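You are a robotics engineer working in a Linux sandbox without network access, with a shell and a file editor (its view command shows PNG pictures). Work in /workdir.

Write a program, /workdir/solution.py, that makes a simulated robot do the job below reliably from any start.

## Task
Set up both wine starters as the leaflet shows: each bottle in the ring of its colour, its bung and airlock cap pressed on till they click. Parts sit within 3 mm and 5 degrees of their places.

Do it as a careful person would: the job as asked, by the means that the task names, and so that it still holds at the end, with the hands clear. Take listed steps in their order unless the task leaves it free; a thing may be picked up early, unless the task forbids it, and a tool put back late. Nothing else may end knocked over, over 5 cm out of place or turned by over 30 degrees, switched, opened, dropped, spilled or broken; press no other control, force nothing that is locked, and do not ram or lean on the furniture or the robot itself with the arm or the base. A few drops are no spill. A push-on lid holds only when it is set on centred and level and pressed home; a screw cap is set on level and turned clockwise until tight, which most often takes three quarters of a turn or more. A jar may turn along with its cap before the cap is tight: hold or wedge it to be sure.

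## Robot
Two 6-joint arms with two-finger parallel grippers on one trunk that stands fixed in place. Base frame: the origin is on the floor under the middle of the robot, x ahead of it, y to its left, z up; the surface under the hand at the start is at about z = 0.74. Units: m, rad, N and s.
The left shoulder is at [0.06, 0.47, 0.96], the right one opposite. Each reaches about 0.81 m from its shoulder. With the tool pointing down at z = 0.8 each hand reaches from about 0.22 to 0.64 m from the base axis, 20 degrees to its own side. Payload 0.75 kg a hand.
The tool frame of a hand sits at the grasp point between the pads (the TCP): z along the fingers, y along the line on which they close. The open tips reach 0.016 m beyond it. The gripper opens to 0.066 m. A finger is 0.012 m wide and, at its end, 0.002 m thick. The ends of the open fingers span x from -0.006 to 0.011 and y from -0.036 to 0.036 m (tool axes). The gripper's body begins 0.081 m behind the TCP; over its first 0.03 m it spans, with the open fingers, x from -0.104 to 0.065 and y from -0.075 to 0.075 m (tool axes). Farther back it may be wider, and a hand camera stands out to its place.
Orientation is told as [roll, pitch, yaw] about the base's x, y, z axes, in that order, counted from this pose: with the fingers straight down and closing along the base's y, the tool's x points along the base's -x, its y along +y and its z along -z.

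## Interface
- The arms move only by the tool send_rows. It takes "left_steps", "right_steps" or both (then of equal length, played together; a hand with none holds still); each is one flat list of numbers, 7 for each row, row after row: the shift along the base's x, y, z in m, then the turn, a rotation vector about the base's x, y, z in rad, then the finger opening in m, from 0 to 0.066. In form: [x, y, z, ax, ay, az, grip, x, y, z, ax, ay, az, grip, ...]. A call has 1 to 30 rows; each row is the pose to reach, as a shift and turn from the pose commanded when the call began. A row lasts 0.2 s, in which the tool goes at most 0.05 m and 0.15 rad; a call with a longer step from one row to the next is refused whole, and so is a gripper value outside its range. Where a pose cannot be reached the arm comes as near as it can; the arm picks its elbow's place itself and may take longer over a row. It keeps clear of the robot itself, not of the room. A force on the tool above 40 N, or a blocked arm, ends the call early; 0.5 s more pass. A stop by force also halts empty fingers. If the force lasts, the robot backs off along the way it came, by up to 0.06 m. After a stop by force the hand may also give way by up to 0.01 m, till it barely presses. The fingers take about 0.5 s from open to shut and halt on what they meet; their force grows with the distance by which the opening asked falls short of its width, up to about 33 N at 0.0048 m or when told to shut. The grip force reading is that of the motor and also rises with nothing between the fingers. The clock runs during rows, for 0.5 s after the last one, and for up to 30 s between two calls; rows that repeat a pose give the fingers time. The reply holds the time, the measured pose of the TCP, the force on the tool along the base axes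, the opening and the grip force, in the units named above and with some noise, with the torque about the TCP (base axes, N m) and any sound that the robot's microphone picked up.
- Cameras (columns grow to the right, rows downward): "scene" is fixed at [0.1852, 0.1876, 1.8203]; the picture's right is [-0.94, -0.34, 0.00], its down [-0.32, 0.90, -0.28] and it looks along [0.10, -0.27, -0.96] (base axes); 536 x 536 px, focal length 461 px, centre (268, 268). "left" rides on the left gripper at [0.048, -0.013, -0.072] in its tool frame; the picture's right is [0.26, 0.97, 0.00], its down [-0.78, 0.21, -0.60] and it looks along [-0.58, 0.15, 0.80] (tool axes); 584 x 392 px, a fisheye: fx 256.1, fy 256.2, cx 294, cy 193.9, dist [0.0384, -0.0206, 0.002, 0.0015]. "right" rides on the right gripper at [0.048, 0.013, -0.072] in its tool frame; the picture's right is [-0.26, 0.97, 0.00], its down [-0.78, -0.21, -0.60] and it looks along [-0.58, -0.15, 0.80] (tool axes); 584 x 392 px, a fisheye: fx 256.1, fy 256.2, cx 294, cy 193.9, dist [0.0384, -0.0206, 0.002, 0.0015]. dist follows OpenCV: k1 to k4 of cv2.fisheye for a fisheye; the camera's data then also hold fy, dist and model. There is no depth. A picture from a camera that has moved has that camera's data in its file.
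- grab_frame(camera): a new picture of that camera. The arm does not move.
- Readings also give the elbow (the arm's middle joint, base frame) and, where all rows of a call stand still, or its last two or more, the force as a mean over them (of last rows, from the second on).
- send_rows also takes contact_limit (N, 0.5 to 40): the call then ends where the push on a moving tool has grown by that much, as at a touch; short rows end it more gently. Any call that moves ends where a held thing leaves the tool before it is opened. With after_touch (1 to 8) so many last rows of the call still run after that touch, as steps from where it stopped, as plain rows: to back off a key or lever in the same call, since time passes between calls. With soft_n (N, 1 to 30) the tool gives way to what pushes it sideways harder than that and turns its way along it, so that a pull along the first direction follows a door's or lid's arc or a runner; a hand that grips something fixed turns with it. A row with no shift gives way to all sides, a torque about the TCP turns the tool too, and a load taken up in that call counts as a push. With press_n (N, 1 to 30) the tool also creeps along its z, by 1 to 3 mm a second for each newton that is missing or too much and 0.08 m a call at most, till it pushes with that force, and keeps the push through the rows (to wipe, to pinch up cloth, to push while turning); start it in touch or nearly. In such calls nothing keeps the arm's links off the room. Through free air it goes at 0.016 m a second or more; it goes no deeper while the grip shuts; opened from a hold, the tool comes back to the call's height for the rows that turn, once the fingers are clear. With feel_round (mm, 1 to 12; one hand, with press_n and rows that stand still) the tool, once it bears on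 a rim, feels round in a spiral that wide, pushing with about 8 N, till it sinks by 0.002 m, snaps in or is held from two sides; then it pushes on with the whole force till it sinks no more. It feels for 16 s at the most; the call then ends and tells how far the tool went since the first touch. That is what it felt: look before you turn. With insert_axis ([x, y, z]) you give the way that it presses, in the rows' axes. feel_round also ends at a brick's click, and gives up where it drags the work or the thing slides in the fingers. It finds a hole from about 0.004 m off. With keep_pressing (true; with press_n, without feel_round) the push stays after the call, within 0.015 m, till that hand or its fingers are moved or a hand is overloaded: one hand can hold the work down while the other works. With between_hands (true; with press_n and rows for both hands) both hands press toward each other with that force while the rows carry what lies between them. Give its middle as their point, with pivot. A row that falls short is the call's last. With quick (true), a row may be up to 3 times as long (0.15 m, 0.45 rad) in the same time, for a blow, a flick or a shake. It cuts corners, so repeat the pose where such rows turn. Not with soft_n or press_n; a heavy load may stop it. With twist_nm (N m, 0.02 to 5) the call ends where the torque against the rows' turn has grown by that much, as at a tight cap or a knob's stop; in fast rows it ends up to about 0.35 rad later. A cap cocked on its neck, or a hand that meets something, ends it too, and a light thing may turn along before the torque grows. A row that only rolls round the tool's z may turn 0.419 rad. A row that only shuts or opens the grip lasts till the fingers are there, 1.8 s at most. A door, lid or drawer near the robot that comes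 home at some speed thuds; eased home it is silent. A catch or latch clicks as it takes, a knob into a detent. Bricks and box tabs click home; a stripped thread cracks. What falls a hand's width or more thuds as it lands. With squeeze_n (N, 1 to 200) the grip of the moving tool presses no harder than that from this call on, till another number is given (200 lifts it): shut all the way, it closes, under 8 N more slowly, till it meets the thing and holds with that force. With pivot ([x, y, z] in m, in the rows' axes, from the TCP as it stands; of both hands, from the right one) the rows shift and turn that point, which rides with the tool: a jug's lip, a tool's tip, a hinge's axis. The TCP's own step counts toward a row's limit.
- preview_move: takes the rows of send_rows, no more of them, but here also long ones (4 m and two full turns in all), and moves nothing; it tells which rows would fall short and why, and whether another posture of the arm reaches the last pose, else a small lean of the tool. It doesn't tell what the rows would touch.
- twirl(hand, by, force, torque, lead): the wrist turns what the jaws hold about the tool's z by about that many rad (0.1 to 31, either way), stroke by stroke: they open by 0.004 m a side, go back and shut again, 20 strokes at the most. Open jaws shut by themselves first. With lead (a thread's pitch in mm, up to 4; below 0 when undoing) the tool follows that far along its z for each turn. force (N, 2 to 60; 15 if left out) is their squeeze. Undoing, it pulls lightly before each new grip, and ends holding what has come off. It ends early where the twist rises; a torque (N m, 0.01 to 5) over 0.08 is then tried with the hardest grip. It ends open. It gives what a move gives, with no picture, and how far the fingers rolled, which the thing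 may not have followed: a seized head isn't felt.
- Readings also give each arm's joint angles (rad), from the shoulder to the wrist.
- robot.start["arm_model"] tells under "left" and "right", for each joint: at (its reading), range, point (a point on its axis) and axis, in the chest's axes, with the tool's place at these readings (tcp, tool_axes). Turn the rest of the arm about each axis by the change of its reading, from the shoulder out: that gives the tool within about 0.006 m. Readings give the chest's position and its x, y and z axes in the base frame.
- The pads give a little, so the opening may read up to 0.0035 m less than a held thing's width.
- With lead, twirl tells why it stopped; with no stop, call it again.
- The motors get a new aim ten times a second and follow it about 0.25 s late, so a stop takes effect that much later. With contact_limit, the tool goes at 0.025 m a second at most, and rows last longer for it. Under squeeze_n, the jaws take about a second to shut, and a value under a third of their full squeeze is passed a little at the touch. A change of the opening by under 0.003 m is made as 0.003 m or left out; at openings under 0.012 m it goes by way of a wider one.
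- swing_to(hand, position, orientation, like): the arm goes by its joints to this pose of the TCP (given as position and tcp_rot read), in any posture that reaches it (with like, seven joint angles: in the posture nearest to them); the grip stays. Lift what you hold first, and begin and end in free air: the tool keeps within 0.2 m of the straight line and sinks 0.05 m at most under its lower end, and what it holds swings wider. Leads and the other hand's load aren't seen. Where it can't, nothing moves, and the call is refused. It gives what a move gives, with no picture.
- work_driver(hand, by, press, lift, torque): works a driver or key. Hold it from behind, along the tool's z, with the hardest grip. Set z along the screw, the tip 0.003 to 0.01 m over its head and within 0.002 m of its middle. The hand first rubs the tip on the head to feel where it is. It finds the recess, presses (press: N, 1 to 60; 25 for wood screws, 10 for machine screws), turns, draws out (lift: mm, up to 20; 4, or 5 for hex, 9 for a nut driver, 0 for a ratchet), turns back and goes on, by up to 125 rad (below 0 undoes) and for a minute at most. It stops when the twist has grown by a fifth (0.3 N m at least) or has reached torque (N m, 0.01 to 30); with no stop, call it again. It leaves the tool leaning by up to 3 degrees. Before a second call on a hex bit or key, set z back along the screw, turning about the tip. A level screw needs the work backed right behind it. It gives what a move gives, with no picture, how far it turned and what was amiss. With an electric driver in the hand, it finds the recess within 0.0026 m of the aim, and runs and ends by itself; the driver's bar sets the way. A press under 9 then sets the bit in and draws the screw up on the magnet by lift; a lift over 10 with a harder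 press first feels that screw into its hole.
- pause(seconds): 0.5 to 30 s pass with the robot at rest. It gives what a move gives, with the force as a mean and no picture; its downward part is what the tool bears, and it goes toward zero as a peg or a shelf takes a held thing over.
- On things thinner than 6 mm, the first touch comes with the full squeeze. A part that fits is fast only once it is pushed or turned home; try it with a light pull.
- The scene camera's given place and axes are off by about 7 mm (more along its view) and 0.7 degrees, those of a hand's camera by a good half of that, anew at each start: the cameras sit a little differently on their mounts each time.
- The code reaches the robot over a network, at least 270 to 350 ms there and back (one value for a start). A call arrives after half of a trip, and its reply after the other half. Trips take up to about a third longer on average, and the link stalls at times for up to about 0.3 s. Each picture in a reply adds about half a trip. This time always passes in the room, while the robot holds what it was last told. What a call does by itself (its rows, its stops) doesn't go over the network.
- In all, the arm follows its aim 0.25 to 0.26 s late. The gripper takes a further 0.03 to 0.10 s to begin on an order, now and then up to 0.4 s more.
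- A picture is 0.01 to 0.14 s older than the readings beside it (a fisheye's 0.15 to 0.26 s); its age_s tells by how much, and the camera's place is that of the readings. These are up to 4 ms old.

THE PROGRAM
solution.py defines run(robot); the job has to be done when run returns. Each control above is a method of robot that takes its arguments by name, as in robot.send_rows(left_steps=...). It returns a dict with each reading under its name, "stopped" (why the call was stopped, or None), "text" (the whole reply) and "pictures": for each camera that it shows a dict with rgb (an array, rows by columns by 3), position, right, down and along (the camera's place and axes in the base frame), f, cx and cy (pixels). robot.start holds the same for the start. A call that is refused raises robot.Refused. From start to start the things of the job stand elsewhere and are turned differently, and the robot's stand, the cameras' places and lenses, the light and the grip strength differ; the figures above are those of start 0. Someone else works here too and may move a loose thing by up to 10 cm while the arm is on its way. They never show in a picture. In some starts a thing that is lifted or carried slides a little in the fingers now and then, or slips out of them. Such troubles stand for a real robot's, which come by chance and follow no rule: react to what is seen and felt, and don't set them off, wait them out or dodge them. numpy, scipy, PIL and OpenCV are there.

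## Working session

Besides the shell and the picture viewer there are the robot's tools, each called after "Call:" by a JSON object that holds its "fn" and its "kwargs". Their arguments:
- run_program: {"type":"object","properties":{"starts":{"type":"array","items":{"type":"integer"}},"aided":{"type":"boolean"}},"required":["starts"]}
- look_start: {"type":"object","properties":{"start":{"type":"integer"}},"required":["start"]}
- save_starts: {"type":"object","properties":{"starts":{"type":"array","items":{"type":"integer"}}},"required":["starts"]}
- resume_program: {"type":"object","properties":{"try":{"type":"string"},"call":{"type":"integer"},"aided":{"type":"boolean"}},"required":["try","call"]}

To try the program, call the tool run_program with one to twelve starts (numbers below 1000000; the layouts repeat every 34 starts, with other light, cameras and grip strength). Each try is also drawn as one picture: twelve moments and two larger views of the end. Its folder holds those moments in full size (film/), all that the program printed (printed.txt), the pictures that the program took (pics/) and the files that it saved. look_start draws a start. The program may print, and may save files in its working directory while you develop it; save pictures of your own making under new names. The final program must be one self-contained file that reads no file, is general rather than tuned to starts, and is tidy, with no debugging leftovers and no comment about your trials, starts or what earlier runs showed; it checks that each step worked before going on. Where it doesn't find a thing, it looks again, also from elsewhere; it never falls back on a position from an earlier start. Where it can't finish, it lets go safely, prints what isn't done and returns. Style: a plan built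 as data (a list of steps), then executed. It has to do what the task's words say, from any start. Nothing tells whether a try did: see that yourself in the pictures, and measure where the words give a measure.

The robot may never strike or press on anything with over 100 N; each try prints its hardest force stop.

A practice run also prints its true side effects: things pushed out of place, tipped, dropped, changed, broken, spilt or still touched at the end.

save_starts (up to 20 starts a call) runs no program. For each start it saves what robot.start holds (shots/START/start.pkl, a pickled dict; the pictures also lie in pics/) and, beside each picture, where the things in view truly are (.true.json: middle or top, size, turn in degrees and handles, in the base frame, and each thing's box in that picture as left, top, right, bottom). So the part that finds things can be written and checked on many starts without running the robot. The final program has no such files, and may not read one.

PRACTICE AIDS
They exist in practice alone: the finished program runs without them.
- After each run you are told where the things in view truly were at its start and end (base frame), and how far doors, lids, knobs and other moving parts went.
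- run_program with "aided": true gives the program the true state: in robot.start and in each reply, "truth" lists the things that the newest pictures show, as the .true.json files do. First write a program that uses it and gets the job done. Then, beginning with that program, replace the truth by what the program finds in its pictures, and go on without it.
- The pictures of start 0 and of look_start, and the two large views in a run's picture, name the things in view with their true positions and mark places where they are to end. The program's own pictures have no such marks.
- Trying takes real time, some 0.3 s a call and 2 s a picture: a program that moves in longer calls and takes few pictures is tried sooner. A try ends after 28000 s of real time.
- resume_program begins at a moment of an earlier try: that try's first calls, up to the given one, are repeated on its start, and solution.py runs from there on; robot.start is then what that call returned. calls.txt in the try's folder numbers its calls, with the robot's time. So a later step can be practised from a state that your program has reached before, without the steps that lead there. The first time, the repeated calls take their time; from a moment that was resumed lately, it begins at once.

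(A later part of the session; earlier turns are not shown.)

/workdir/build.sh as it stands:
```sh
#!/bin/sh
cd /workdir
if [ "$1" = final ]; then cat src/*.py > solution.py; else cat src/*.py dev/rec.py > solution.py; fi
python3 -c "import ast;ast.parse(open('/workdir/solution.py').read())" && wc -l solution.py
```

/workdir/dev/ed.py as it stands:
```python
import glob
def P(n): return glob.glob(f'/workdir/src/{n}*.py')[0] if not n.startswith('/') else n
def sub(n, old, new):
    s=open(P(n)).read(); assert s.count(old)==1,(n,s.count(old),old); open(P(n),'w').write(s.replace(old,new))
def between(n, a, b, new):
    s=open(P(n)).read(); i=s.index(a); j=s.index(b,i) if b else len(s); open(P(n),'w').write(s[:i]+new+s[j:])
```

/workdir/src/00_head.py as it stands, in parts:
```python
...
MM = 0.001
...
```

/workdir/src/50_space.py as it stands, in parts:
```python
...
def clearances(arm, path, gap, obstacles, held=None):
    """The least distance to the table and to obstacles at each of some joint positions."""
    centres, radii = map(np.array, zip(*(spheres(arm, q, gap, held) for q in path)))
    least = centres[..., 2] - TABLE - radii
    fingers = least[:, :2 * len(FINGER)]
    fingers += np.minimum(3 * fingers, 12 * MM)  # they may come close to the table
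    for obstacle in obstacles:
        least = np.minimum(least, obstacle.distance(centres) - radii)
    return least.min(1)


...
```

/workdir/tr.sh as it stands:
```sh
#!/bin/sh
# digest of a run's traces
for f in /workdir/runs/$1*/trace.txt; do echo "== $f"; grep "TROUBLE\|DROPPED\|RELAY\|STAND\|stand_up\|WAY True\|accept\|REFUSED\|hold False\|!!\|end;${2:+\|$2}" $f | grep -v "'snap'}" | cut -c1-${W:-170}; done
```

```bash
cd /workdir; cat src/30_sight.py src/40_survey.py
```

```text
# ---------------------------------------------------------------- pictures

TABLE_COLOUR = np.array([0.27, 0.33, 0.39], np.float32)
# The mix of red, green and blue that is higher on a thing than beside it; any change for pale ones.
CHANNELS = {"red": (1.2, -1.3, 0), "purple": (1.2, -2.9, 1.5), "yellow": (0.1, 1.1, -1.2), "pale": (0, 0, 0),
            "white": (0.2, 0.2, 0.6), "dark": (-0.6, -0.3, -0.1), "plum": (1.3, -1.9, -0.1), "apple": (0.6, 0.6, -1.2)}
CLEAR_EDGE = 0.06  # contrast from which an edge counts in full


def camera_pose(picture):
    axes = np.column_stack([picture["right"], picture["down"], picture["along"]])
    return Pose(np.array(picture["position"], float), Rotation.from_matrix(axes).as_matrix())


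class View:
    """A picture from a hand camera, with the camera's pose and the fingers that hide part of it."""

    def __init__(self, picture, arm):
        self.arm, self.q, self.gap = arm, arm.q.copy(), arm.gap
        self.focal = np.array([picture["f"], picture["fy"]])
        self.centre = np.array([picture["cx"], picture["cy"]])
        self.lens = np.r_[picture["dist"][::-1], 1]
        self.rgb = cv2.GaussianBlur(np.asarray(picture["rgb"], np.float32) / 255, (0, 0), 0.7)
        self.hands = [(each, each.q.copy(), each.gap) for each in arm.robot.arms]
        self.place()

    def place(self):
        """Reckon the pose from the arm's present calibration."""
        self.pose = self.arm.pose(self.q) @ self.arm.mount
        self.fingers = [block for arm, q, gap in self.hands for block in finger_blocks(arm.pose(q), gap)]

    def project(self, points):
        local = (points - self.pose.p) @ self.pose.R
        aside = np.hypot(local[..., 0], local[..., 1]) + 1e-12
        angle = np.minimum(np.arctan2(aside, local[..., 2]), 1.3)
        scale = angle * np.polyval(self.lens, angle ** 2) / aside
        return self.centre + self.focal * local[..., :2] * scale[..., None]

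    def rays(self, pixels):
        offset = (pixels - self.centre) / self.focal
        angle = bent = norm(offset)
        for _ in range(6):
            angle = bent / np.polyval(self.lens, angle ** 2)
        return np.column_stack([unit(offset) * np.sin(angle)[:, None], np.cos(angle)]) @ self.pose.R.T

    def covers(self, pixels, border=4):
        rows = pixels[..., 1]
        return (norm(pixels - self.centre) < 278 - border) & (rows > border) & (rows < len(self.rgb) - border)

    def sees(self, points, others=()):
        seen = self.covers(self.project(points))
        for other in (*self.fingers, *others):
            seen[seen] = ~other.pierced(points[seen], self.pose.p)
        return seen

    def colours(self, pixels):
        return sample(self.rgb, pixels) * self.arm.balance


def sample(image, pixels):
    """Values of an image at a two-dimensional array of pixel positions."""
    return cv2.remap(image, pixels.astype(np.float32), None, cv2.INTER_LINEAR, borderMode=cv2.BORDER_REPLICATE)


class Outline:
    """The points of a thing's edges that a view should show, and what the picture has there."""

    def __init__(self, thing, view, others=()):
        lines = list(thing.lines(view))
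        self.points, along, outward = (np.vstack([line[i] for line in lines]) for i in (1, 2, 3))
        self.mix = np.repeat([CHANNELS[line[0]] for line in lines], [len(line[1]) for line in lines], 0)
        sight = unit(self.points - view.pose.p)
        others = [other for other in others if other is not thing and in_line(other, thing, view)]
        seen = view.sees(self.points - 0.5 * MM * sight, others) & (norm(np.cross(along, sight)) > 0.15)
        self.points, self.mix, self.thing, self.view = self.points[seen], self.mix[seen], thing, view
        self.pixels = view.project(self.points)
        self.slopes = np.stack([view.project(self.points + step) - self.pixels for step in 1e-5 * np.eye(3)], -1) / 1e-5
        self.normals = unit(np.einsum("nij,nj->ni", self.slopes, along[seen]))[:, ::-1] * [1, -1]
        self.normals *= np.sign(np.einsum("ni,nij,nj->n", self.normals, self.slopes, outward[seen]))[:, None]

    def __len__(self):
        return len(self.points)

    def contrast(self, pixels, width):
        """How strongly the colour falls off outward at pixels (trials by points)."""
        step = self.view.colours(pixels - width * self.normals) - self.view.colours(pixels + width * self.normals)
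        return np.where(self.mix.any(1), (step * self.mix).sum(-1), norm(step) * 0.6)

    def edges(self, reach):
        """The way in pixels from each point to the best edge within reach, and that edge's weight."""
        steps = np.arange(-reach - 0.5, reach + 0.6, 0.5)
        contrast = self.contrast(self.pixels + steps[:, None, None] * self.normals, 1.0)
        before, here, after = contrast[:-2], contrast[1:-1], contrast[2:]
        merit = here * (here >= before) * (here > after) * np.exp(-0.5 * (steps[1:-1, None] / reach) ** 2)
        best = merit.argmax(0), np.arange(len(self))
        before, here, after = before[best], here[best], after[best]
        ways = steps[1:-1][best[0]] + 0.25 * (before - after) / np.minimum(before - 2 * here + after, -1e-6)
        weights = np.clip(1.5 * here / CLEAR_EDGE - 0.5, 0, 1) * (merit[best] > 0)
        return np.where(weights > 0, ways, 0), weights

    def gradient(self):
        """How far each point moves along its normal for each of the six numbers of a motion."""
        shift = np.einsum("ni,nij->nj", self.normals, self.slopes)
        return np.hstack([shift, np.cross(self.points, shift)])


def outlines(things, views, others):
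    every = (Outline(thing, view, others) for thing, view in itertools.product(things, views))
    return [outline for outline in every if len(outline) > 5]


def in_line(other, thing, view):
    """Whether another thing is near enough to the line of sight to hide something of a thing."""
    way = thing.middle - view.pose.p
    nearest = view.pose.p + np.clip((other.middle - view.pose.p) @ way / (way @ way), 0, 1) * way
    return norm(nearest - other.middle) < sum(each.height / 2 + each.radius for each in (other, thing))


# ---------------------------------------------------------------- fitting outlines to pictures

def freedom(shifts, turns=(0, 0, 0), pivot=(0, 0, 0), axes=np.eye(3)):
    """Possible motions as columns of likely size: shifts along the axes and turns about them.
    A motion is a shift and a small turn, which takes a point p to p + shift + turn x p."""
    columns = [np.r_[size * axis, 0, 0, 0] for size, axis in zip(shifts, axes.T) if size]
    columns += [size * np.r_[np.cross(pivot, axis), axis] for size, axis in zip(turns, axes.T) if size]
    return np.array(columns).T


def move(bodies, motion):
    for body in bodies:
        body.pose = Pose(body.pose.p + motion[:3] + np.cross(motion[3:], body.pose.p), turn(motion[3:]) @ body.pose.R)


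def search(things, motions, views, others=(), inertia=0.0):
    """The motion that brings things near their places in the pictures, by ever finer random trials.
    With inertia they stay unless that share of their outline more is matched elsewhere."""
    random, best = np.random.default_rng(0), np.zeros((1, motions.shape[1]))
    shown = outlines(things, views, others)
    for size, width, count in ((1.3, 3.0, 700), (0.55, 2.5, 300), (0.25, 2.0, 200), (0.12, 1.5, 150)):
        steps = size * random.uniform(0.3, 1.7, (count, 1)) * random.standard_normal((count, best.shape[1]))
        trials = np.vstack([best, best[np.arange(count) % len(best)] + steps])
        shifts, turns = np.split((trials @ motions.T)[:, None], 2, axis=2)
        score = inertia * sum(map(len, shown)) * np.exp(-4 * norm(trials) ** 2) - 0.5 * norm(trials) ** 2
        for outline in shown:
            pixels = outline.view.project(outline.points + shifts + np.cross(turns, outline.points))
            score += np.tanh(outline.contrast(pixels, width) / (2.5 * CLEAR_EDGE)).sum(1)
        best = trials[np.argsort(-score)[:8]]
    return motions @ best[0]


def fit(free, views, others=(), reaches=(4, 3, 2, 1.5, 1.5)):
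    """Move groups of things or views, each within its freedom, till the outlines lie on edges."""
    things = dict.fromkeys(body for group, _ in free for body in group if body not in views)
    counts = np.cumsum([motions.shape[1] for _, motions in free])
    state = np.zeros(counts[-1])
    for reach in reaches:
        stiffness, pull = np.eye(len(state)), -state
        for outline in outlines(things, views, others):
            ways, weights = outline.edges(reach)
            weights = weights / (1 + (2.5 * ways / reach) ** 2) / 0.8 ** 2
            slopes = outline.gradient() @ np.hstack(
                [motions * ((outline.thing in group) - (outline.view in group)) for group, motions in free])
            # Blur lets a whole outline grow or shrink a little, which says nothing of its place.
            weighted = slopes.T * weights
            weighted -= np.outer(weighted.sum(1), weights) / (weights.sum() + 1 / 0.35 ** 2)
            stiffness, pull = stiffness + weighted @ slopes, pull + weighted @ ways
        step = np.linalg.solve(stiffness, pull)
        state += step
        for (group, motions), share in zip(free, np.split(step, counts)):
            move(group, motions @ share)


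def support(thing, views, others=()):
    """The share of a thing's outline that lies on edges; little where little of it is in view."""
    found = [outline.edges(1.5) for outline in outlines([thing], views, others)]
    count = sum(len(ways) for ways, _ in found)
    return sum(weights @ (np.abs(ways) < 1.1) for ways, weights in found) / max(count, 24)


# ---------------------------------------------------------------- calibration

def balance_colours(arm, views):
    """Set the camera's gains so that the table has its usual colour."""
    spots = grid(np.arange(0.24, 0.62, 0.01), np.arange(-0.45, 0.45, 0.01), [TABLE])
    colours = np.vstack([sample(view.rgb, view.project(spots)[None])[0][view.sees(spots)] for view in views])
    tint = colours[:, 2] / (colours[:, 0] + 0.01)
    arm.balance = TABLE_COLOUR / np.median(colours[tint > np.median(tint)], axis=0)


def calibrate_mount(arm, views):
    """Find how the camera sits on the hand from where it sees the fingers."""
    fingers = Fingers(Pose(np.zeros(3)))
    for view in views:
        view.pose, view.fingers = arm.mount, []
    motions = freedom([4 * MM, 4 * MM, 5.5 * MM], [0.3 * DEG] * 3, arm.mount.p, arm.mount.R)
    move([fingers], search([fingers], motions[:, :3], views))
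    fit([([fingers], motions)], views)
    share = support(fingers, views)
    arm.mount = fingers.pose.inverse() @ arm.mount
    for view in views:
        view.place()
    if share < 0.6:
        raise Trouble(f"the {arm.side} camera does not show its fingers")


def calibrate_arms(arms, views, sightings):
    """Fit the arms' errors and the things' places on the table to sightings, which are triples
    of a view, a thing and the direction to its middle in the camera's axes."""
    things = list(dict.fromkeys(thing for _, thing, _ in sightings))
    view_of, thing_of = np.array([(views.index(view), things.index(thing)) for view, thing, _ in sightings]).T
    directions = np.array([sighting[2] for sighting in sightings])
    middles = np.array([thing.middle for thing in things])

    def unpack(values):
        errors = ERRORS_USUAL + ERRORS_SPREAD * values[:18].reshape(2, 9)
        return dict(zip(arms, errors)), np.pad(values[18:].reshape(-1, 2), [(0, 0), (0, 1)]) * 0.03

    def misses(values, outlier):
        errors, shifts = unpack(values)
        cameras = [view.arm.pose(view.q, errors[view.arm]) @ view.arm.mount for view in views]
        places, axes = np.array([c.p for c in cameras])[view_of], np.array([c.R for c in cameras])[view_of]
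        miss = unit((middles + shifts)[thing_of] - places) - np.einsum("nij,nj->ni", axes, directions)
        miss /= (1 + (norm(miss)[:, None] / outlier) ** 2) ** 0.4
        return np.r_[miss.ravel() / (0.25 * DEG), values]

    values = np.r_[np.ravel([(arm.errors - ERRORS_USUAL) / ERRORS_SPREAD for arm in arms]), np.zeros(2 * len(things))]
    for outlier in (3 * DEG, 0.6 * DEG):
        values = least_squares(misses, values, args=(outlier,), ftol=1e-4).x
    errors, shifts = unpack(values)
    for arm in arms:
        arm.errors = errors[arm]
    for thing, shift in zip(things, shifts):
        thing.pose = thing.pose.shifted(shift)
    for view in views:
        view.place()
    return things


def sighting(view, thing, middle):
    return view, thing, unit(view.pose.inverse() @ middle)


# ---------------------------------------------------------------- finding things

CELL = 3 * MM
MAP_X, MAP_Y = np.arange(0.14, 0.9, CELL), np.arange(-0.62, 0.66, CELL)
# Red less green and green less blue, as shares of the brightness, and the brightness; their spreads.
# The brightness of pale parts is counted against their surroundings, so that shade does not hide them.
LOOKS = {
    "table": ((-0.16, -0.16, 0.36), (0.08, 0.08, 0.17)),
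    "purple": ((0.28, -0.42, 0.3), (0.15, 0.22, 0.3)),
    "yellow": ((0.24, 0.75, 0.47), (0.15, 0.25, 0.35)),
    "plum bottle": ((0.15, -0.06, 0.3), (0.11, 0.12, 0.25)),
    "apple bottle": ((0.23, 0.44, 0.45), (0.12, 0.17, 0.3)),
    "bung": ((0.73, 0.18, 0.35), (0.2, 0.12, 0.3)),
    "cap": ((1.17, 0.06, 0.3), (0.28, 0.14, 0.3)),
    "airlock": ((-0.13, -0.07, 1.8), (0.09, 0.09, 0.5)),
    "bell": ((-0.03, -0.02, 1.8), (0.09, 0.1, 0.5)),
    "paper": ((0, 0.01, 0.78), (0.08, 0.1, 0.35)),
    "block": ((0.16, 0.2, 0.5), (0.07, 0.08, 0.2)),
}
BANDS = {"plum bottle": "purple", "apple bottle": "yellow"}
SHOWS_AT = {"bung": [0.02], "cap": [0.009], "bell": [0.016], "airlock": [0.05, 0.018]}  # heights over the table
# How a part lies on its side: its tilt in degrees and the height of its middle in millimetres.
LYING = {"plum bottle": (92, 31), "apple bottle": (92, 31), "bung": (68, 17), "airlock": (90, 18),
         "bell": (90, 11), "cap": (90, 21.5)}
LEAST_SUPPORT = {"plum bottle": 0.35, "apple bottle": 0.35, "airlock": 0.39, "bell": 0.56}
CERTAIN = 1.4  # a thing that shows so well needs no further search
LEAFLET_WIDTH, LEAFLET_DEPTH, LEAFLET_HEIGHT = 0.42, 0.193, 0.265


def likeness(rgb, look):
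    """How much colours resemble a look, from 0 to 1."""
    red, green, blue = np.moveaxis(rgb, -1, 0)
    light = (red + green + blue) / 3
    features = [(red - green) / (light + 0.04), (green - blue) / (light + 0.04), light]
    if look in ("airlock", "bell"):
        around = cv2.medianBlur(np.uint8(light.clip(0.1, 1) * 255), 35) / 255
        features[2] = np.minimum(light / around, LOOKS[look][0][2])
    distance = sum(((value - usual) / spread) ** 2 for value, usual, spread in zip(features, *LOOKS[look]))
    return 1 / (1 + distance ** 3)


class TableMap:
    """Level layers above the table that tell in what share of the views a place has some look."""

    def __init__(self, views):
        self.views, self.layers = views, {}
        pixels = grid(np.arange(0, 392, 4), np.arange(0, 584, 4))[:, ::-1]
        self.clear = [view.sees(view.pose.p + 0.3 * view.rays(pixels)).reshape(98, 146).astype(np.float32)
                      for view in views]

    def singly(self, look, height):
        """For each view, the layer's likeness to a look, and where the view shows the layer."""
        if height not in self.layers:
            spots = grid(MAP_X, MAP_Y, [TABLE + height]).reshape(len(MAP_X), len(MAP_Y), 3).astype(np.float32)
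            pixels = [view.project(spots) for view in self.views]
            self.layers = {height: [(view.colours(at), (sample(clear, at / 4) > 0.9) & view.covers(at))
                                    for view, clear, at in zip(self.views, self.clear, pixels)]}
        return [(likeness(colours, look) * shown, shown) for colours, shown in self.layers[height]]

    def layer(self, look, height):
        total, count = np.sum(self.singly(look, height), axis=0)
        return total / (count + 0.7)


def averaged(layer, inside, reach):
    """The mean of a layer over a region round each place; inside tells which offsets it holds."""
    offsets = np.arange(-round(reach / CELL), round(reach / CELL) + 1) * CELL
    kernel = inside(*np.meshgrid(offsets, offsets, indexing="ij")).astype(np.float32)
    return cv2.filter2D(layer, -1, kernel / kernel.sum(), borderType=cv2.BORDER_CONSTANT)


def over_disc(layer, outer, inner=0.0):
    return averaged(layer, lambda x, y: (np.hypot(x, y) <= outer) & (np.hypot(x, y) >= inner), outer)


def over_strip(layer, heading, ahead, aside):
    """The mean over offsets that lie in one range ahead and in another to either side."""
    def inside(x, y):
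        forward, across = x * np.cos(heading) + y * np.sin(heading), np.abs(y * np.cos(heading) - x * np.sin(heading))
        return (forward >= ahead[0]) & (forward <= ahead[1]) & (across >= aside[0]) & (across <= aside[1])
    return averaged(layer, inside, np.hypot(np.abs(ahead).max(), aside[1]))


def summits(score, least, count=1):
    """The best places of a map, on the table."""
    rows, columns = np.nonzero((score == ndimage.maximum_filter(score, 9)) & (score > least))
    order = np.argsort(-score[rows, columns])[:count]
    return [np.array([MAP_X[row], MAP_Y[column], TABLE]) for row, column in zip(rows[order], columns[order])]


def ring_score(layer):
    return over_disc(layer, 0.044, 0.036) - over_disc(layer, 0.027) - over_disc(layer, 0.062, 0.053)


def best_turned(score, headings, least):
    """The pose on the table where a score, which is a map for each heading, is highest."""
    heading = max(headings, key=lambda heading: score(heading).max())
    return [Pose(place, about_z(heading)) for place in summits(score(heading), least)]


def find_furniture(table):
    """The leaflet, by the foot of its face, and the drilled block."""
    bare, paper, wood = table.layer("table", 0), table.layer("paper", 0), table.layer("block", 0.026)
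    half, slope = LEAFLET_WIDTH / 2, unit([LEAFLET_HEIGHT, 0, LEAFLET_DEPTH / 2])
    tent = np.array([[-slope[0], 0, slope[2], 0], [*slope, LEAFLET_DEPTH * slope[0]],
                     [0, 1, 0, half], [0, -1, 0, half], [0, 0, 1, LEAFLET_HEIGHT]])

    def leaflet_score(heading):
        face = over_strip(paper, heading, (0.003, 0.02), (0, half))
        before = over_strip(bare, heading, (-0.02, -0.003), (0, half))
        beside = over_strip(paper, heading, (0, 0.02), (half + 0.005, half + 0.04))
        return face * before * (1 - beside) ** 2

    def block_score(heading):
        return over_strip(wood, heading, (-0.028, 0.028), (0, 0.06))

    leaflets = best_turned(leaflet_score, np.arange(-76, 77, 2) * DEG, 0.2)
    blocks = best_turned(block_score, np.arange(0, 180, 6) * DEG, 0.3)
    return [Block(pose, tent) for pose in leaflets] + [Block(pose, box_faces(0.056, 0.12, 0.028)) for pose in blocks]


def candidates(name, table):
    """Where a thing of that name may be, the likeliest first: each a list of poses over one place."""
    if name.endswith("ring"):
        places = summits(ring_score(table.layer(name.split()[0], 0.027)), 0.15, 2)
        return [[Pose(place)] for place in places]
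    if name in BANDS:
        score = over_disc(table.layer(name, 0.06), 0.024) * over_disc(table.layer(BANDS[name], 0.138), 0.02)
        wine, band = table.layer(name, 0.04), table.layer(BANDS[name], 0.04)

        def lying_score(heading):
            return over_strip(wine, heading, (-0.068, 0.012), (0, 0.022)) * over_strip(band, heading, (0.052, 0.068), (0, 0.016))

        return ([[Pose(place)] for place in summits(score, 0.02, 3)]
                + [[lying_pose(name, pose.p, bearing(pose.R[:, 0]))]
                   for pose in best_turned(lying_score, np.arange(0, 360, 10) * DEG, 0.02)])
    radius, places = Thing(name, None).radius, []
    on_bare = 0.3 + over_disc(table.layer("table", 0), 0.04, 0.025)
    for layer in (table.layer(name, height) for height in SHOWS_AT[name]):
        score = over_disc(layer, 0.8 * radius) - over_disc(layer, 2.2 * radius, 1.6 * radius)
        places += summits(score * on_bare, 0.1, 6)
    return [resting_poses(name, place) for place in places]


def lying_pose(name, place, heading):
    tilt, height = LYING[name]
    axes = about_z(heading) @ about_y(tilt * DEG)
    return Pose(place + height * MM * UP - Thing(name, None).height / 2 * axes[:, 2], axes)


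def resting_poses(name, place, step=30 * DEG):
    """A part with its middle over a place: upright, on its head, then lying in all directions."""
    upright = Thing(name, Pose(place))
    return [upright.pose, upright.end_for_end(), *(lying_pose(name, place, heading) for heading in np.arange(0, 6.2, step))]


def on_table(thing, spread):
    """The freedom of a thing that rests on the table."""
    if not thing.lies:
        return freedom([spread, spread, 1 * MM], [0.7 * DEG, 0.7 * DEG, 0], thing.pose.p)
    return freedom([spread, spread, spread / 2], [0, 6 * DEG, 12 * DEG], thing.middle, about_z(bearing(thing.pose.axis)))


def nearest_views(place, views, hiding=(), count=5):
    views = [view for view in views if view.sees(place[None] + 0.02 * UP, hiding)[0]]
    return sorted(views, key=lambda view: norm(view.pose.p - place))[:count]


def showing(thing, views, others):
    """How well a thing shows where it is taken to be; from 1 on it counts as seen."""
    return support(thing, views, others) / LEAST_SUPPORT.get(thing.name, 0.5)


def locate(thing, motions, views, others):
    """Fit a thing to the views and tell how well it shows in them."""
    move([thing], search([thing], motions, views, others))
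    fit([([thing], motions)], views, others)
    return showing(thing, views, others)


def identify(name, poses, freedom_of, views, others):
    """How well a thing of that name shows near one of some poses, and the thing as it fits best."""
    best = -1, None
    for pose in poses:
        thing = Thing(name, pose)
        shown = locate(thing, freedom_of(thing), views, others)
        if shown > best[0] + 0.1:
            best = shown, thing
        if shown > CERTAIN:
            break
    return best


def calibrate(arms, views):
    """Calibrate both arms and cameras: roughly by the rings, then by the red parts as well."""
    for arm in arms:
        own = [view for view in views if view.arm is arm]
        balance_colours(arm, own)
        calibrate_mount(arm, own)
    table, sightings = TableMap(views), []
    for colour in BANDS.values():
        found = [(view, place) for view, (layer, _) in zip(views, table.singly(colour, 0.027))
                 for place in summits(ring_score(layer), 0.42)]
        if len(found) < 3:
            raise Trouble(f"the {colour} ring is not to be seen")
        middle = np.median([place for _, place in found], axis=0)
        ring = Thing(colour + " ring", Pose(middle + (BOARD_TOP - TABLE) * UP))
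        sightings += [sighting(view, ring, place + 0.025 * UP) for view, place in found]
    marks = calibrate_arms(arms, views, sightings)
    table, sightings = TableMap(views), []
    marks += [Thing(name, poses[0]) for name in ("bung", "cap") for poses in candidates(name, table)[:2]]
    for view, mark in itertools.product(views, marks):
        copy = replace(mark)
        if view.sees(mark.middle[None])[0] and locate(copy, freedom([4 * MM, 4 * MM, 0]), [view], ()) > CERTAIN:
            sightings.append(sighting(view, mark, copy.middle))
    if len(sightings) < 16:
        raise Trouble("too little is to be seen to calibrate the arms")
    calibrate_arms(arms, views, sightings)
```

```bash
cd /workdir/dev; python3 - <<'E'
from ed import *
sub('50',"fingers += np.minimum(3 * fingers, 12 * MM)","fingers += np.minimum(12 * fingers, 12 * MM)")
E
cd ..; ./build.sh; cd dev; (python3 p3.py 0 17 > /tmp/a.txt &  python3 p3.py 17 34 > /tmp/b.txt; wait); cat /tmp/a.txt /tmp/b.txt | sed 's/ pk[0-9]*d[0-9]*//g; s#/[0-9]*d[0-9]*##g'
```

```text
2070 solution.py
0 plum:l27c0.6 appl:l27c0.8 bung:l35c0.3 bung:l35c0.2 airl:r65c2.0 airl:r27c0.5 bell:r35c0.4 bell:l35c0.9 cap:r27c2.0 cap:r35c1.3 7
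1 plum:l35c1.1 appl:l55c2.8 bung:l35c0.5 bung:l55c1.9 airl:r55c1.8 airl:r27c1.0 bell:l44c0.8 bell:r35c0.4 cap:l44c1.8 cap:r35c1.2 7
2 plum:r35c1.1 appl:l44c2.2 bung:l35c0.2 bung:r35c0.2 airl:r35c0.7 airl:r27c0.5 bell:l35c0.2 bell:r35c0.4 cap:r44c1.7 cap:r35c1.3 7
3 plum:l65c3.5 appl:l35c0.9 bung:r35c0.2 bung:l35c0.4 airl:r35c0.7 airl:l35c1.1 bell:r44c0.8 RELAY-bell:r35c1.0 bell:l44c0.8 cap:r44c1.7 cap:l44c1.7 11
4 plum:l18c0.0 appl:l44c1.6 bung:l35c0.3 bung:r35c0.3 airl:r55c1.9 airl:r27c0.5 bell:l35c0.2 bell:r35c0.8 cap:r55c4.3 cap:r35c1.4 21
5 plum:l18c0.0 appl:l44c2.3 bung:l35c0.3 bung:l35c0.5 airl:r55c1.8 airl:r27c0.4 bell:r55c1.6 bell:r35c0.4 cap:l35c1.2 cap:r35c1.2 7
6 plum:l65c4.3e0.80 appl:l27c0.7 RELAY-bung:l35c0.6 bung:r35c0.7 bung:l35c0.3 airl:r44c1.0 airl:r27c0.4 bell:r44c0.9 bell:l35c0.5 cap:r44c1.8 cap:r35c1.3 11
7 plum:l35c1.3 appl:r18c0.0 bung:l35c0.9 bung:l55c1.9 airl:l44c1.0 airl:r27c0.2 bell:r55c2.5e0.79 bell:r35c0.3 cap:l44c1.9 cap:r35c1.3 6
8 plum:l18c0.0 appl:l18c0.1 bung:l35c0.5 bung:r18c2.2 airl:l27c0.3 airl:r27c0.3 bell:r35c1.3 bell:r35c0.3 cap:r35c1.5 cap:r35c1.7 9
9 plum:l55c2.5 appl:l27c0.7 bung:l55c1.8 bung:l35c0.3 airl:r44c1.3 airl:r27c0.5 bell:r44c2.3 bell:r35c0.3 cap:r44c2.4 cap:r35c1.5 8
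10 plum:l18c0.0 appl:l27c0.8 bung:l35c0.6 bung:l35c0.5 airl:r35c0.9 airl:r27c0.5 bell:r44c0.8 bell:r35c0.3 cap:l27c1.6 cap:r35c1.3 9
11 plum:l44c1.9 appl:l27c0.4 bung:l55c1.6 bung:l35c0.3 airl:r27c0.7 airl:r27c0.4 bell:l55c3.3 bell:r35c0.4 cap:r35c1.3 cap:r35c1.7 7
12 plum:l27c0.4 appl:l44c1.7 bung:l35c0.3 bung:l44c1.4 airl:r35c1.1 airl:r65c5.5e0.74 bell:r35c0.8 bell:l55c1.7 cap:r35c1.5 RELAY-cap:r35c2.5 cap:l55c4.2 55
13 plum:l27c0.4 appl:l44c2.2 bung:l35c0.3 bung:r35c0.8 airl:l55c2.4 airl:r27c0.4 bell:l35c0.5 bell:r35c0.3 cap:r35c1.4 cap:r35c1.3 8
14 plum:l35c1.9 appl:l18c0.1 bung:l35c0.3 bung:l35c0.5 airl:r27c0.2 airl:r44c1.1 bell:r35c0.3 bell:r44c1.6 cap:r35c1.3 cap:r44c2.2 8
15 RELAY-plum:l18c0.0 plum:r35c1.0 appl:l27c0.6 bung:r35c0.5 bung:l35c0.3 airl:r44c1.3 airl:r35c1.1 bell:r44c0.8 bell:r44c0.8 cap:r35c3.7e0.72 cap:r44c1.7 31
16 plum:l35c1.2 appl:l65c3.4 bung:l35c0.7 bung:r35c0.6 airl:r27c0.4 airl:r35c0.7 bell:r35c0.4 bell:r35c1.1 cap:r35c1.3 cap:r35c1.8 8
17 plum:l27c1.2 appl:l55c2.7 bung:l35c0.3 bung:l55c2.4 airl:r27c0.3 airl:r35c0.9 bell:r35c0.4 bell:l55c3.8e0.67 cap:r35c1.3 cap:r44c1.8 10
18 plum:l18c0.0 appl:l27c0.5 bung:l35c0.4 bung:l35c0.3 airl:r44c1.7 airl:r27c0.8 bell:l35c0.3 bell:r35c0.3 cap:r44c3.2e0.76 cap:r27c1.6 8
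19 plum:l18c0.0 appl:l35c1.2 bung:l35c0.3 bung:r35c0.4 airl:r44c1.1 airl:r27c0.4 bell:l35c0.4 bell:r27c0.6 cap:r44c2.9 cap:r35c1.3 7
20 plum:l18c0.0 appl:l18c0.6 bung:l35c0.5 bung:l35c0.3 airl:l44c1.7 airl:r27c0.3 bell:l35c1.0 bell:r44c1.7 cap:r44c3.3e0.74 cap:r27c2.4 30
21 plum:l35c1.3 RELAY-appl:l27c0.5 appl:r44c1.6 bung:l35c0.9 bung:r44c1.6 airl:r27c0.2 airl:r44c1.8 bell:r35c0.3 bell:r55c1.5 cap:r35c1.4 cap:r44c3.0e0.78 10
22 plum:l35c1.1 appl:l18c0.0 bung:l35c0.7 bung:l35c0.7 airl:r27c0.5 airl:r27c0.5 bell:r35c0.4 bell:r35c0.3 cap:r35c1.2 cap:r35c1.3 7
23 plum:l18c0.0 appl:l35c1.6 bung:l35c1.9 bung:l44c0.8 airl:r55c1.9 RELAY-airl:r27c0.3 airl:l44c1.2 bell:r55c1.8 RELAY-bell:r35c0.5 bell:l44c1.5 cap:r55c4.4 RELAY-cap:r35c2.5 cap:l44c2.2 51
24 plum:l18c0.0 appl:l35c1.0 bung:l35c0.4 bung:l35c0.6 airl:r44c1.6 airl:r27c0.4 bell:l35c0.4 bell:r35c0.4 cap:l35c1.2 cap:r35c1.3 8
25 plum:l18c0.3 appl:l18c0.0 bung:l25c3.3 bung:l35c0.6 RELAY-airl:r27c0.3 airl:l27c0.3 airl:r55c1.8 bell:l35c0.2 bell:r55c1.7 cap:l35c1.2 cap:r55c4.6 15
26 plum:l18c0.0 appl:l44c2.1 bung:l35c0.7 bung:r35c0.4 airl:r35c1.4 airl:r27c0.5 bell:l35c0.5 bell:r35c0.4 cap:r35c1.9 cap:r35c1.3 8
27 plum:l35c1.5 appl:l18c0.7 bung:l44c0.8 bung:l35c0.3 airl:r44c1.0 airl:r27c0.5 bell:l44c1.2 bell:r35c0.4 cap:r44c1.8 cap:r27c2.1 7
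28 plum:l27c0.6 appl:l18c0.0 bung:l35c0.2 bung:l35c0.5 airl:r27c0.4 airl:r27c0.7 bell:r35c0.4 bell:r35c0.4 cap:r35c1.3 cap:r35c1.4 7
29 plum:l27c0.8 appl:l44c1.6 bung:l35c0.3 bung:l44c1.6 airl:r27c0.3 airl:r27c0.5 bell:r35c0.3 bell:r35c0.4 cap:r35c1.3 cap:r35c1.4 8
30 plum:l18c0.0 appl:l27c0.9 bung:l35c0.3 bung:l35c0.3 airl:r27c0.5 airl:r27c0.4 bell:r35c0.4 bell:r35c0.3 cap:r35c1.4 cap:r35c1.4 7
31 plum:l18c0.0 appl:l35c1.3 bung:l35c0.4 bung:l35c0.7 airl:l27c0.6 airl:r27c0.5 bell:l35c0.4 bell:r35c0.4 cap:r35c1.4 cap:r35c1.3 7
32 plum:l27c0.5 RELAY-appl:l18c0.0 appl:r18c0.0 bung:l35c0.4 bung:l55c4.3e0.64 airl:l44c1.4 airl:r27c0.3 bell:r35c0.4 bell:r35c1.0 cap:r27c1.6 cap:r35c1.2 9
33 plum:l18c0.2 appl:r27c0.4 bung:l35c0.3 bung:l55c1.8 airl:r35c0.7 airl:r44c4.9 bell:l35c0.3 bell:r35c0.5 cap:l35c1.2 cap:r35c1.3 19
```

```bash
cd /workdir; ./build.sh; tail -3 solution.py; grep -n "12 \* fingers" solution.py
```

```text
2070 solution.py
    try: _run(_Recorder(robot))
    finally:
        _LOG[0]['fits'] = _FITS; _pickle.dump(_LOG, open('log.pkl', 'wb')); _say('end; cpu', round(_time.process_time()))
1227:    fingers += np.minimum(12 * fingers, 12 * MM)  # they may come close to the table
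```

Call:
{"fn": "run_program", "kwargs": {"starts": [15,17,18,20,21,23,25,32], "aided": true}}

```text
start 15: the program ran to its end; ended at 1193 s after 670 calls; force stops 0; side effects: none; picture: runs/027_start15/film.png
truly, at the start (base frame, m): bottle board middle [0.541, -0.031, 0.756], turned 133.0 degrees; plum starter bottle middle [0.489, 0.373, 0.819], turned -167.0 degrees; airlock middle [0.297, -0.481, 0.779], turned -164.0 degrees; airlock bell middle [0.421, -0.438, 0.755], turned -170.0 degrees; apple starter bottle middle [0.437, 0.26, 0.819], turned -111.0 degrees; airlock middle [0.675, -0.273, 0.779], turned -179.0 degrees; airlock bell middle [0.397, -0.377, 0.755], turned 71.0 degrees; bored bung middle [0.354, 0.017, 0.754], turned 164.0 degrees; airlock cap middle [0.285, -0.408, 0.746], turned -140.0 degrees; bored bung middle [0.354, 0.167, 0.754], turned 31.0 degrees; airlock cap middle [0.369, -0.23, 0.746], turned -139.0 degrees; drilled block middle [0.535, -0.325, 0.754], turned -90.0 degrees
truly, at the end (base frame, m): bottle board middle [0.54, -0.03, 0.756], turned 133.0 degrees; plum starter bottle middle [0.583, -0.084, 0.833], turned 104.0 degrees; airlock middle [0.584, -0.084, 0.94], turned 136.0 degrees; airlock bell middle [0.585, -0.083, 0.951], turned 108.0 degrees; apple starter bottle middle [0.488, 0.017, 0.833], turned -130.0 degrees; airlock middle [0.488, 0.017, 0.94], turned -127.0 degrees; airlock bell middle [0.488, 0.015, 0.951], turned -146.0 degrees; bored bung middle [0.583, -0.084, 0.91], turned -175.0 degrees; airlock cap middle [0.584, -0.084, 0.976], turned 133.0 degrees; bored bung middle [0.488, 0.017, 0.911], turned 155.0 degrees; airlock cap middle [0.488, 0.017, 0.976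], turned -9.0 degrees
Both wine starters are set up.

start 17: the program ran to its end; ended at 1038 s after 623 calls; force stops 0; side effects: none; picture: runs/027_start17/film.png
truly, at the start (base frame, m): bottle board middle [0.486, -0.063, 0.756], turned 1.0 degrees; plum starter bottle middle [0.269, 0.218, 0.819], turned 150.0 degrees; airlock middle [0.627, -0.198, 0.779], turned -81.0 degrees; airlock bell middle [0.444, 0.047, 0.755], turned -168.0 degrees; apple starter bottle middle [0.508, 0.129, 0.819], turned -20.0 degrees; airlock middle [0.566, -0.351, 0.779], turned -66.0 degrees; airlock bell middle [0.245, -0.279, 0.755], turned 104.0 degrees; bored bung middle [0.395, 0.419, 0.754], turned 121.0 degrees; airlock cap middle [0.277, -0.097, 0.746], turned 153.0 degrees; bored bung middle [0.557, 0.249, 0.754], turned 127.0 degrees; airlock cap middle [0.343, -0.307, 0.746], turned 167.0 degrees; drilled block middle [0.485, -0.275, 0.754], turned -90.0 degrees
truly, at the end (base frame, m): bottle board middle [0.485, -0.064, 0.756], turned 2.0 degrees; plum starter bottle middle [0.415, -0.061, 0.833], turned 100.0 degrees; airlock middle [0.554, -0.059, 0.94], turned -38.0 degrees; airlock bell middle [0.551, -0.058, 0.951], turned -130.0 degrees; apple starter bottle middle [0.554, -0.058, 0.833], turned -108.0 degrees; airlock middle [0.415, -0.062, 0.94], turned 4.0 degrees; airlock bell middle [0.415, -0.06, 0.951], turned 3.0 degrees; bored bung middle [0.554, -0.058, 0.91], turned -178.0 degrees; airlock cap middle [0.554, -0.059, 0.976], turned 83.0 degrees; bored bung middle [0.415, -0.062, 0.911], turned 16.0 degrees; airlock cap middle [0.415, -0.062, 0.976], turned 66.0 degrees
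Both wine starters are set up.

start 18: the program ran to its end; ended at 1669 s after 935 calls; force stops 0; side effects: none; picture: runs/027_start18/film.png
truly, at the start (base frame, m): bottle board middle [0.425, 0.027, 0.756], turned -102.0 degrees; plum starter bottle middle [0.527, 0.444, 0.819], turned 75.0 degrees; airlock middle [0.407, -0.363, 0.779], turned -51.0 degrees; airlock bell middle [0.548, -0.146, 0.755], turned 40.0 degrees; apple starter bottle middle [0.482, 0.244, 0.819], turned 130.0 degrees; airlock middle [0.251, -0.414, 0.779], turned -83.0 degrees; airlock bell middle [0.262, -0.127, 0.755], turned -141.0 degrees; bored bung middle [0.32, 0.258, 0.754], turned 72.0 degrees; airlock cap middle [0.56, -0.212, 0.746], turned -119.0 degrees; bored bung middle [0.248, -0.018, 0.754], turned 74.0 degrees; airlock cap middle [0.337, -0.178, 0.746], turned 68.0 degrees; drilled block middle [0.485, -0.275, 0.754], turned -90.0 degrees; starters leaflet middle [0.726, -0.071, 0.873], turned -88.0 degrees
truly, at the end (base frame, m): bottle board middle [0.425, 0.027, 0.756], turned -102.0 degrees; plum starter bottle middle [0.444, 0.095, 0.833], turned 36.0 degrees; airlock middle [0.444, 0.095, 0.94], turned 114.0 degrees; airlock bell middle [0.416, -0.04, 0.951], turned 34.0 degrees; apple starter bottle middle [0.413, -0.042, 0.833], turned 102.0 degrees; airlock middle [0.414, -0.042, 0.94], turned -29.0 degrees; airlock bell middle [0.445, 0.094, 0.951], turned -75.0 degrees; bored bung middle [0.444, 0.095, 0.911], turned -178.0 degrees; airlock cap middle [0.414, -0.042, 0.976], turned -78.0 degrees; bored bung middle [0.413, -0.042, 0.911], turned -19.0 degrees; airlock cap middle [0.444, 0.094, 0.976], turned -172.0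 degrees
Trouble with the bung at the yellow ring: the bung is not where it was
Trouble with the airlock at the purple ring: the airlock does not go into the bung
Trouble with the airlock at the yellow ring: the right arm was stopped in row 9 (right hand): the held thing left the tool; the commanded pose is now the measured one
Both wine starters are set up.

start 20: the program ran to its end; ended at 1105 s after 618 calls; force stops 0; side effects: none; picture: runs/027_start20/film.png
truly, at the start (base frame, m): bottle board middle [0.409, 0.056, 0.756], turned -78.0 degrees; plum starter bottle middle [0.244, 0.093, 0.819], turned -96.0 degrees; airlock middle [0.595, -0.308, 0.779], turned 101.0 degrees; airlock bell middle [0.319, -0.168, 0.755], turned -48.0 degrees; apple starter bottle middle [0.341, 0.29, 0.819], turned 147.0 degrees; airlock middle [0.265, -0.19, 0.779], turned 104.0 degrees; airlock bell middle [0.689, -0.168, 0.755], turned 177.0 degrees; bored bung middle [0.563, 0.241, 0.754], turned -16.0 degrees; airlock cap middle [0.428, -0.392, 0.746], turned -141.0 degrees; bored bung middle [0.254, -0.07, 0.754], turned 78.0 degrees; airlock cap middle [0.246, -0.385, 0.746], turned 175.0 degrees; drilled block middle [0.485, -0.275, 0.754], turned -90.0 degrees; starters leaflet middle [0.725, 0.089, 0.873], turned -90.0 degrees
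truly, at the end (base frame, m): bottle board middle [0.409, 0.056, 0.756], turned -78.0 degrees; plum starter bottle middle [0.399, 0.125, 0.833], turned -77.0 degrees; airlock middle [0.427, -0.013, 0.94], turned 159.0 degrees; airlock bell middle [0.4, 0.125, 0.951], turned -28.0 degrees; apple starter bottle middle [0.427, -0.013, 0.833], turned 136.0 degrees; airlock middle [0.399, 0.125, 0.94], turned 6.0 degrees; airlock bell middle [0.427, -0.014, 0.951], turned -154.0 degrees; bored bung middle [0.399, 0.124, 0.911], turned -15.0 degrees; airlock cap middle [0.399, 0.124, 0.976], turned 149.0 degrees; bored bung middle [0.427, -0.013, 0.91], turned 128.0 degrees; airlock cap middle [0.427, -0.013, 0.976], turned 85.0 degrees
Both wine starters are set up.

start 21: the program ran to its end; ended at 1157 s after 661 calls; force stops 0; side effects: none; picture: runs/027_start21/film.png
truly, at the start (base frame, m): bottle board middle [0.544, -0.062, 0.756], turned -13.0 degrees; plum starter bottle middle [0.312, 0.236, 0.819], turned 29.0 degrees; airlock middle [0.303, -0.438, 0.779], turned -150.0 degrees; airlock bell middle [0.289, -0.022, 0.755], turned 52.0 degrees; apple starter bottle middle [0.579, 0.12, 0.819], turned 37.0 degrees; airlock middle [0.624, -0.217, 0.779], turned -102.0 degrees; airlock bell middle [0.392, -0.203, 0.755], turned -22.0 degrees; bored bung middle [0.35, -0.037, 0.754], turned -144.0 degrees; airlock cap middle [0.297, -0.342, 0.746], turned -50.0 degrees; bored bung middle [0.489, 0.292, 0.754], turned 114.0 degrees; airlock cap middle [0.415, -0.433, 0.746], turned 151.0 degrees; drilled block middle [0.535, -0.325, 0.754], turned -90.0 degrees
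truly, at the end (base frame, m): bottle board middle [0.541, -0.065, 0.756], turned -12.0 degrees; plum starter bottle middle [0.472, -0.048, 0.833], turned 69.0 degrees; airlock middle [0.61, -0.076, 0.94], turned -20.0 degrees; airlock bell middle [0.473, -0.047, 0.951], turned -39.0 degrees; apple starter bottle middle [0.61, -0.076, 0.833], turned -50.0 degrees; airlock middle [0.472, -0.047, 0.94], turned -82.0 degrees; airlock bell middle [0.609, -0.077, 0.951], turned 99.0 degrees; bored bung middle [0.61, -0.076, 0.911], turned 166.0 degrees; airlock cap middle [0.472, -0.047, 0.976], turned 59.0 degrees; bored bung middle [0.472, -0.048, 0.91], turned -176.0 degrees; airlock cap middle [0.609, -0.077, 0.976], turned -68.0 degrees
Both wine starters are set up.

start 23: the program ran to its end; ended at 1744 s after 958 calls; force stops 0; side effects: none; picture: runs/027_start23/film.png
truly, at the start (base frame, m): bottle board middle [0.552, 0.095, 0.756], turned 5.0 degrees; plum starter bottle middle [0.522, 0.252, 0.819], turned -19.0 degrees; airlock middle [0.474, -0.173, 0.779], turned -86.0 degrees; airlock bell middle [0.484, -0.388, 0.755], turned -20.0 degrees; apple starter bottle middle [0.34, 0.042, 0.819], turned 127.0 degrees; airlock middle [0.591, -0.143, 0.779], turned -41.0 degrees; airlock bell middle [0.71, -0.333, 0.755], turned 127.0 degrees; bored bung middle [0.429, 0.289, 0.754], turned 103.0 degrees; airlock cap middle [0.37, -0.232, 0.746], turned 93.0 degrees; bored bung middle [0.463, -0.019, 0.754], turned 7.0 degrees; airlock cap middle [0.42, -0.307, 0.746], turned 179.0 degrees; drilled block middle [0.535, -0.275, 0.754], turned -90.0 degrees
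truly, at the end (base frame, m): bottle board middle [0.552, 0.095, 0.756], turned 5.0 degrees; plum starter bottle middle [0.482, 0.093, 0.833], turned -40.0 degrees; airlock middle [0.621, 0.104, 0.94], turned -105.0 degrees; apple starter bottle middle [0.621, 0.104, 0.833], turned 129.0 degrees; airlock middle [0.482, 0.093, 0.94], turned 17.0 degrees; airlock bell middle [0.623, 0.104, 0.951], turned -14.0 degrees; bored bung middle [0.621, 0.104, 0.911], turned -18.0 degrees; airlock cap middle [0.482, 0.093, 0.976], turned -154.0 degrees; bored bung middle [0.482, 0.093, 0.91], turned 88.0 degrees; airlock cap middle [0.62, 0.104, 0.976], turned 89.0 degrees
Trouble with the bung at the purple ring: the bung is not where it was
Trouble with the airlock at the purple ring: the airlock does not go into the bung
Both wine starters are set up.

start 25: the program ran to its end; ended at 1849 s after 960 calls; force stops 0; side effects: none; picture: runs/027_start25/film.png
truly, at the start (base frame, m): bottle board middle [0.417, 0.188, 0.756], turned -168.0 degrees; plum starter bottle middle [0.281, 0.509, 0.819], turned -58.0 degrees; airlock middle [0.51, -0.106, 0.779], turned -159.0 degrees; airlock bell middle [0.442, -0.049, 0.755], turned -107.0 degrees; apple starter bottle middle [0.278, 0.016, 0.819], turned 168.0 degrees; airlock middle [0.426, -0.189, 0.779], turned 116.0 degrees; airlock bell middle [0.5, -0.216, 0.755], turned 126.0 degrees; bored bung middle [0.314, 0.337, 0.754], turned -126.0 degrees; airlock cap middle [0.348, -0.071, 0.746], turned -95.0 degrees; bored bung middle [0.214, 0.4, 0.754], turned 170.0 degrees; airlock cap middle [0.592, -0.092, 0.746], turned -87.0 degrees; starters leaflet middle [0.58, 0.407, 0.873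], turned -42.0 degrees; drilled block middle [0.608, 0.007, 0.754], turned -45.0 degrees
truly, at the end (base frame, m): bottle board middle [0.417, 0.189, 0.756], turned -168.0 degrees; plum starter bottle middle [0.485, 0.199, 0.833], turned 133.0 degrees; airlock middle [0.486, 0.199, 0.941], turned -156.0 degrees; airlock bell middle [0.442, -0.049, 0.755], turned -107.0 degrees; apple starter bottle middle [0.35, 0.172, 0.833], turned -174.0 degrees; airlock middle [0.192, 0.868, 0.752], turned 135.0 degrees; airlock bell middle [0.5, -0.216, 0.755], turned 126.0 degrees; bored bung middle [0.35, 0.172, 0.911], turned -37.0 degrees; airlock cap middle [0.348, -0.071, 0.746], turned -95.0 degrees; bored bung middle [0.485, 0.199, 0.911], turned -98.0 degrees; airlock cap middle [0.592, -0.092, 0.746], turned -87.0 degrees; starters leaflet middle [0.58, 0.407, 0.873], turned -42.0 degrees
Trouble with the airlock at the yellow ring: the airlock does not sit right on the bung
Trouble with the airlock at the yellow ring: no airlock is in sight and in reach
Trouble with the airlock at the yellow ring: no airlock is in sight and in reach
Trouble with the airlock at the yellow ring: no airlock is in sight and in reach
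Trouble with the airlock at the yellow ring: no airlock is in sight and in reach
Trouble with the airlock at the yellow ring: no airlock is in sight and in reach
Not done: airlock at the yellow ring; bell at the purple ring; bell at the yellow ring; cap at the purple ring; cap at the yellow ring

start 32: the program ran to its end; ended at 1184 s after 700 calls; force stops 0; side effects: none; picture: runs/027_start32/film.png
truly, at the start (base frame, m): bottle board middle [0.425, -0.105, 0.756], turned -90.0 degrees; plum starter bottle middle [0.587, 0.18, 0.819], turned -127.0 degrees; airlock middle [0.535, -0.01, 0.779], turned 63.0 degrees; airlock bell middle [0.56, -0.439, 0.755], turned 125.0 degrees; apple starter bottle middle [0.455, 0.171, 0.819], turned -72.0 degrees; airlock middle [0.607, -0.122, 0.779], turned 95.0 degrees; airlock bell middle [0.241, -0.195, 0.755], turned 18.0 degrees; bored bung middle [0.503, 0.072, 0.754], turned -70.0 degrees; airlock cap middle [0.308, -0.055, 0.746], turned 62.0 degrees; bored bung middle [0.307, 0.252, 0.754], turned -6.0 degrees; airlock cap middle [0.602, -0.256, 0.746], turned -67.0 degrees; drilled block middle [0.485, -0.375, 0.754], turned -90.0 degrees; starters leaflet middle [0.766, -0.131, 0.873], turned -93.0 degrees
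truly, at the end (base frame, m): bottle board middle [0.425, -0.105, 0.756], turned -90.0 degrees; plum starter bottle middle [0.429, -0.034, 0.833], turned -147.0 degrees; airlock middle [0.429, -0.035, 0.94], turned 103.0 degrees; airlock bell middle [0.43, -0.176, 0.951], turned 95.0 degrees; apple starter bottle middle [0.429, -0.176, 0.833], turned -143.0 degrees; airlock middle [0.429, -0.175, 0.94], turned 106.0 degrees; airlock bell middle [0.428, -0.037, 0.951], turned -71.0 degrees; bored bung middle [0.429, -0.176, 0.91], turned -30.0 degrees; airlock cap middle [0.428, -0.035, 0.976], turned 151.0 degrees; bored bung middle [0.429, -0.034, 0.911], turned 95.0 degrees; airlock cap middle [0.429, -0.175, 0.976], turned -88.0 degrees; drilled block middle [0.485, -0.375, 0.754], turned -90.0 degrees
Trouble with the bell at the yellow ring: the bell is not where it was
Both wine starters are set up.
```

```bash
cd /workdir; W=200 ./tr.sh 027_start25; W=200 ./tr.sh 027_start18 | grep -v accept;  W=200 ./tr.sh 027_start23 | grep -v accept; grep -h "WAY" runs/027*/trace.txt | awk '{print $4,$5}' | sort | uniq -c
```

```text
== /workdir/runs/027_start25/trace.txt
[106 196s]   accept
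[159 277s]   accept
[213 367s]   accept
[271 471s]   accept
[272 478s]   move cost 0.2 RELAY to [440.  40. 740.] z1.0
[359 623s]   accept
[508 837s]    !! {'heard': 'thud'}
[512 842s] TROUBLE in conclude : the airlock does not sit right on the bung
[605 1035s] TROUBLE in choose : no airlock is in sight and in reach
[696 1249s] TROUBLE in choose : no airlock is in sight and in reach
[781 1435s] TROUBLE in choose : no airlock is in sight and in reach
[875 1654s] TROUBLE in choose : no airlock is in sight and in reach
[960 1848s] TROUBLE in choose : no airlock is in sight and in reach
[960 1848s] end; cpu 258
== /workdir/runs/027_start18/trace.txt
[219 390s] TROUBLE in find_again : the bung is not where it was
[464 788s] TROUBLE in enter : the airlock does not go into the bung
[601 1046s]    !! {'stopped': 'stopped in row 9 (right hand): the held thing left the tool; the commanded pose is now the measured one', 'stopped in row 9 (right hand)': 'the held thing left the tool;
[602 1048s] TROUBLE in advance : the right arm was stopped in row 9 (right hand): the held thing left the tool; the commanded pose is now the measured one
[604 1049s]   hold False pad-on-part h55.8 r1.2 tilt1.7 gap0.0 
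[935 1669s] end; cpu 86
== /workdir/runs/027_start23/trace.txt
[166 277s] TROUBLE in find_again : the bung is not where it was
[479 765s] TROUBLE in enter : the airlock does not go into the bung
[702 1174s]   move cost 0.5 RELAY to [260.  40. 740.] z1.0
[793 1381s]   WAY True cap fit 106 tilt 1 true 0
[857 1522s]   move cost 5.1 RELAY to [320.  -26.  761.5] z0.0
[865 1560s]   WAY True cap fit 122 tilt 179 true 0
[866 1564s]   move cost 2.8 RELAY to [320. -20. 740.] z1.0
[958 1744s] end; cpu 165
     15 False bell
     15 False cap
      2 True cap
```

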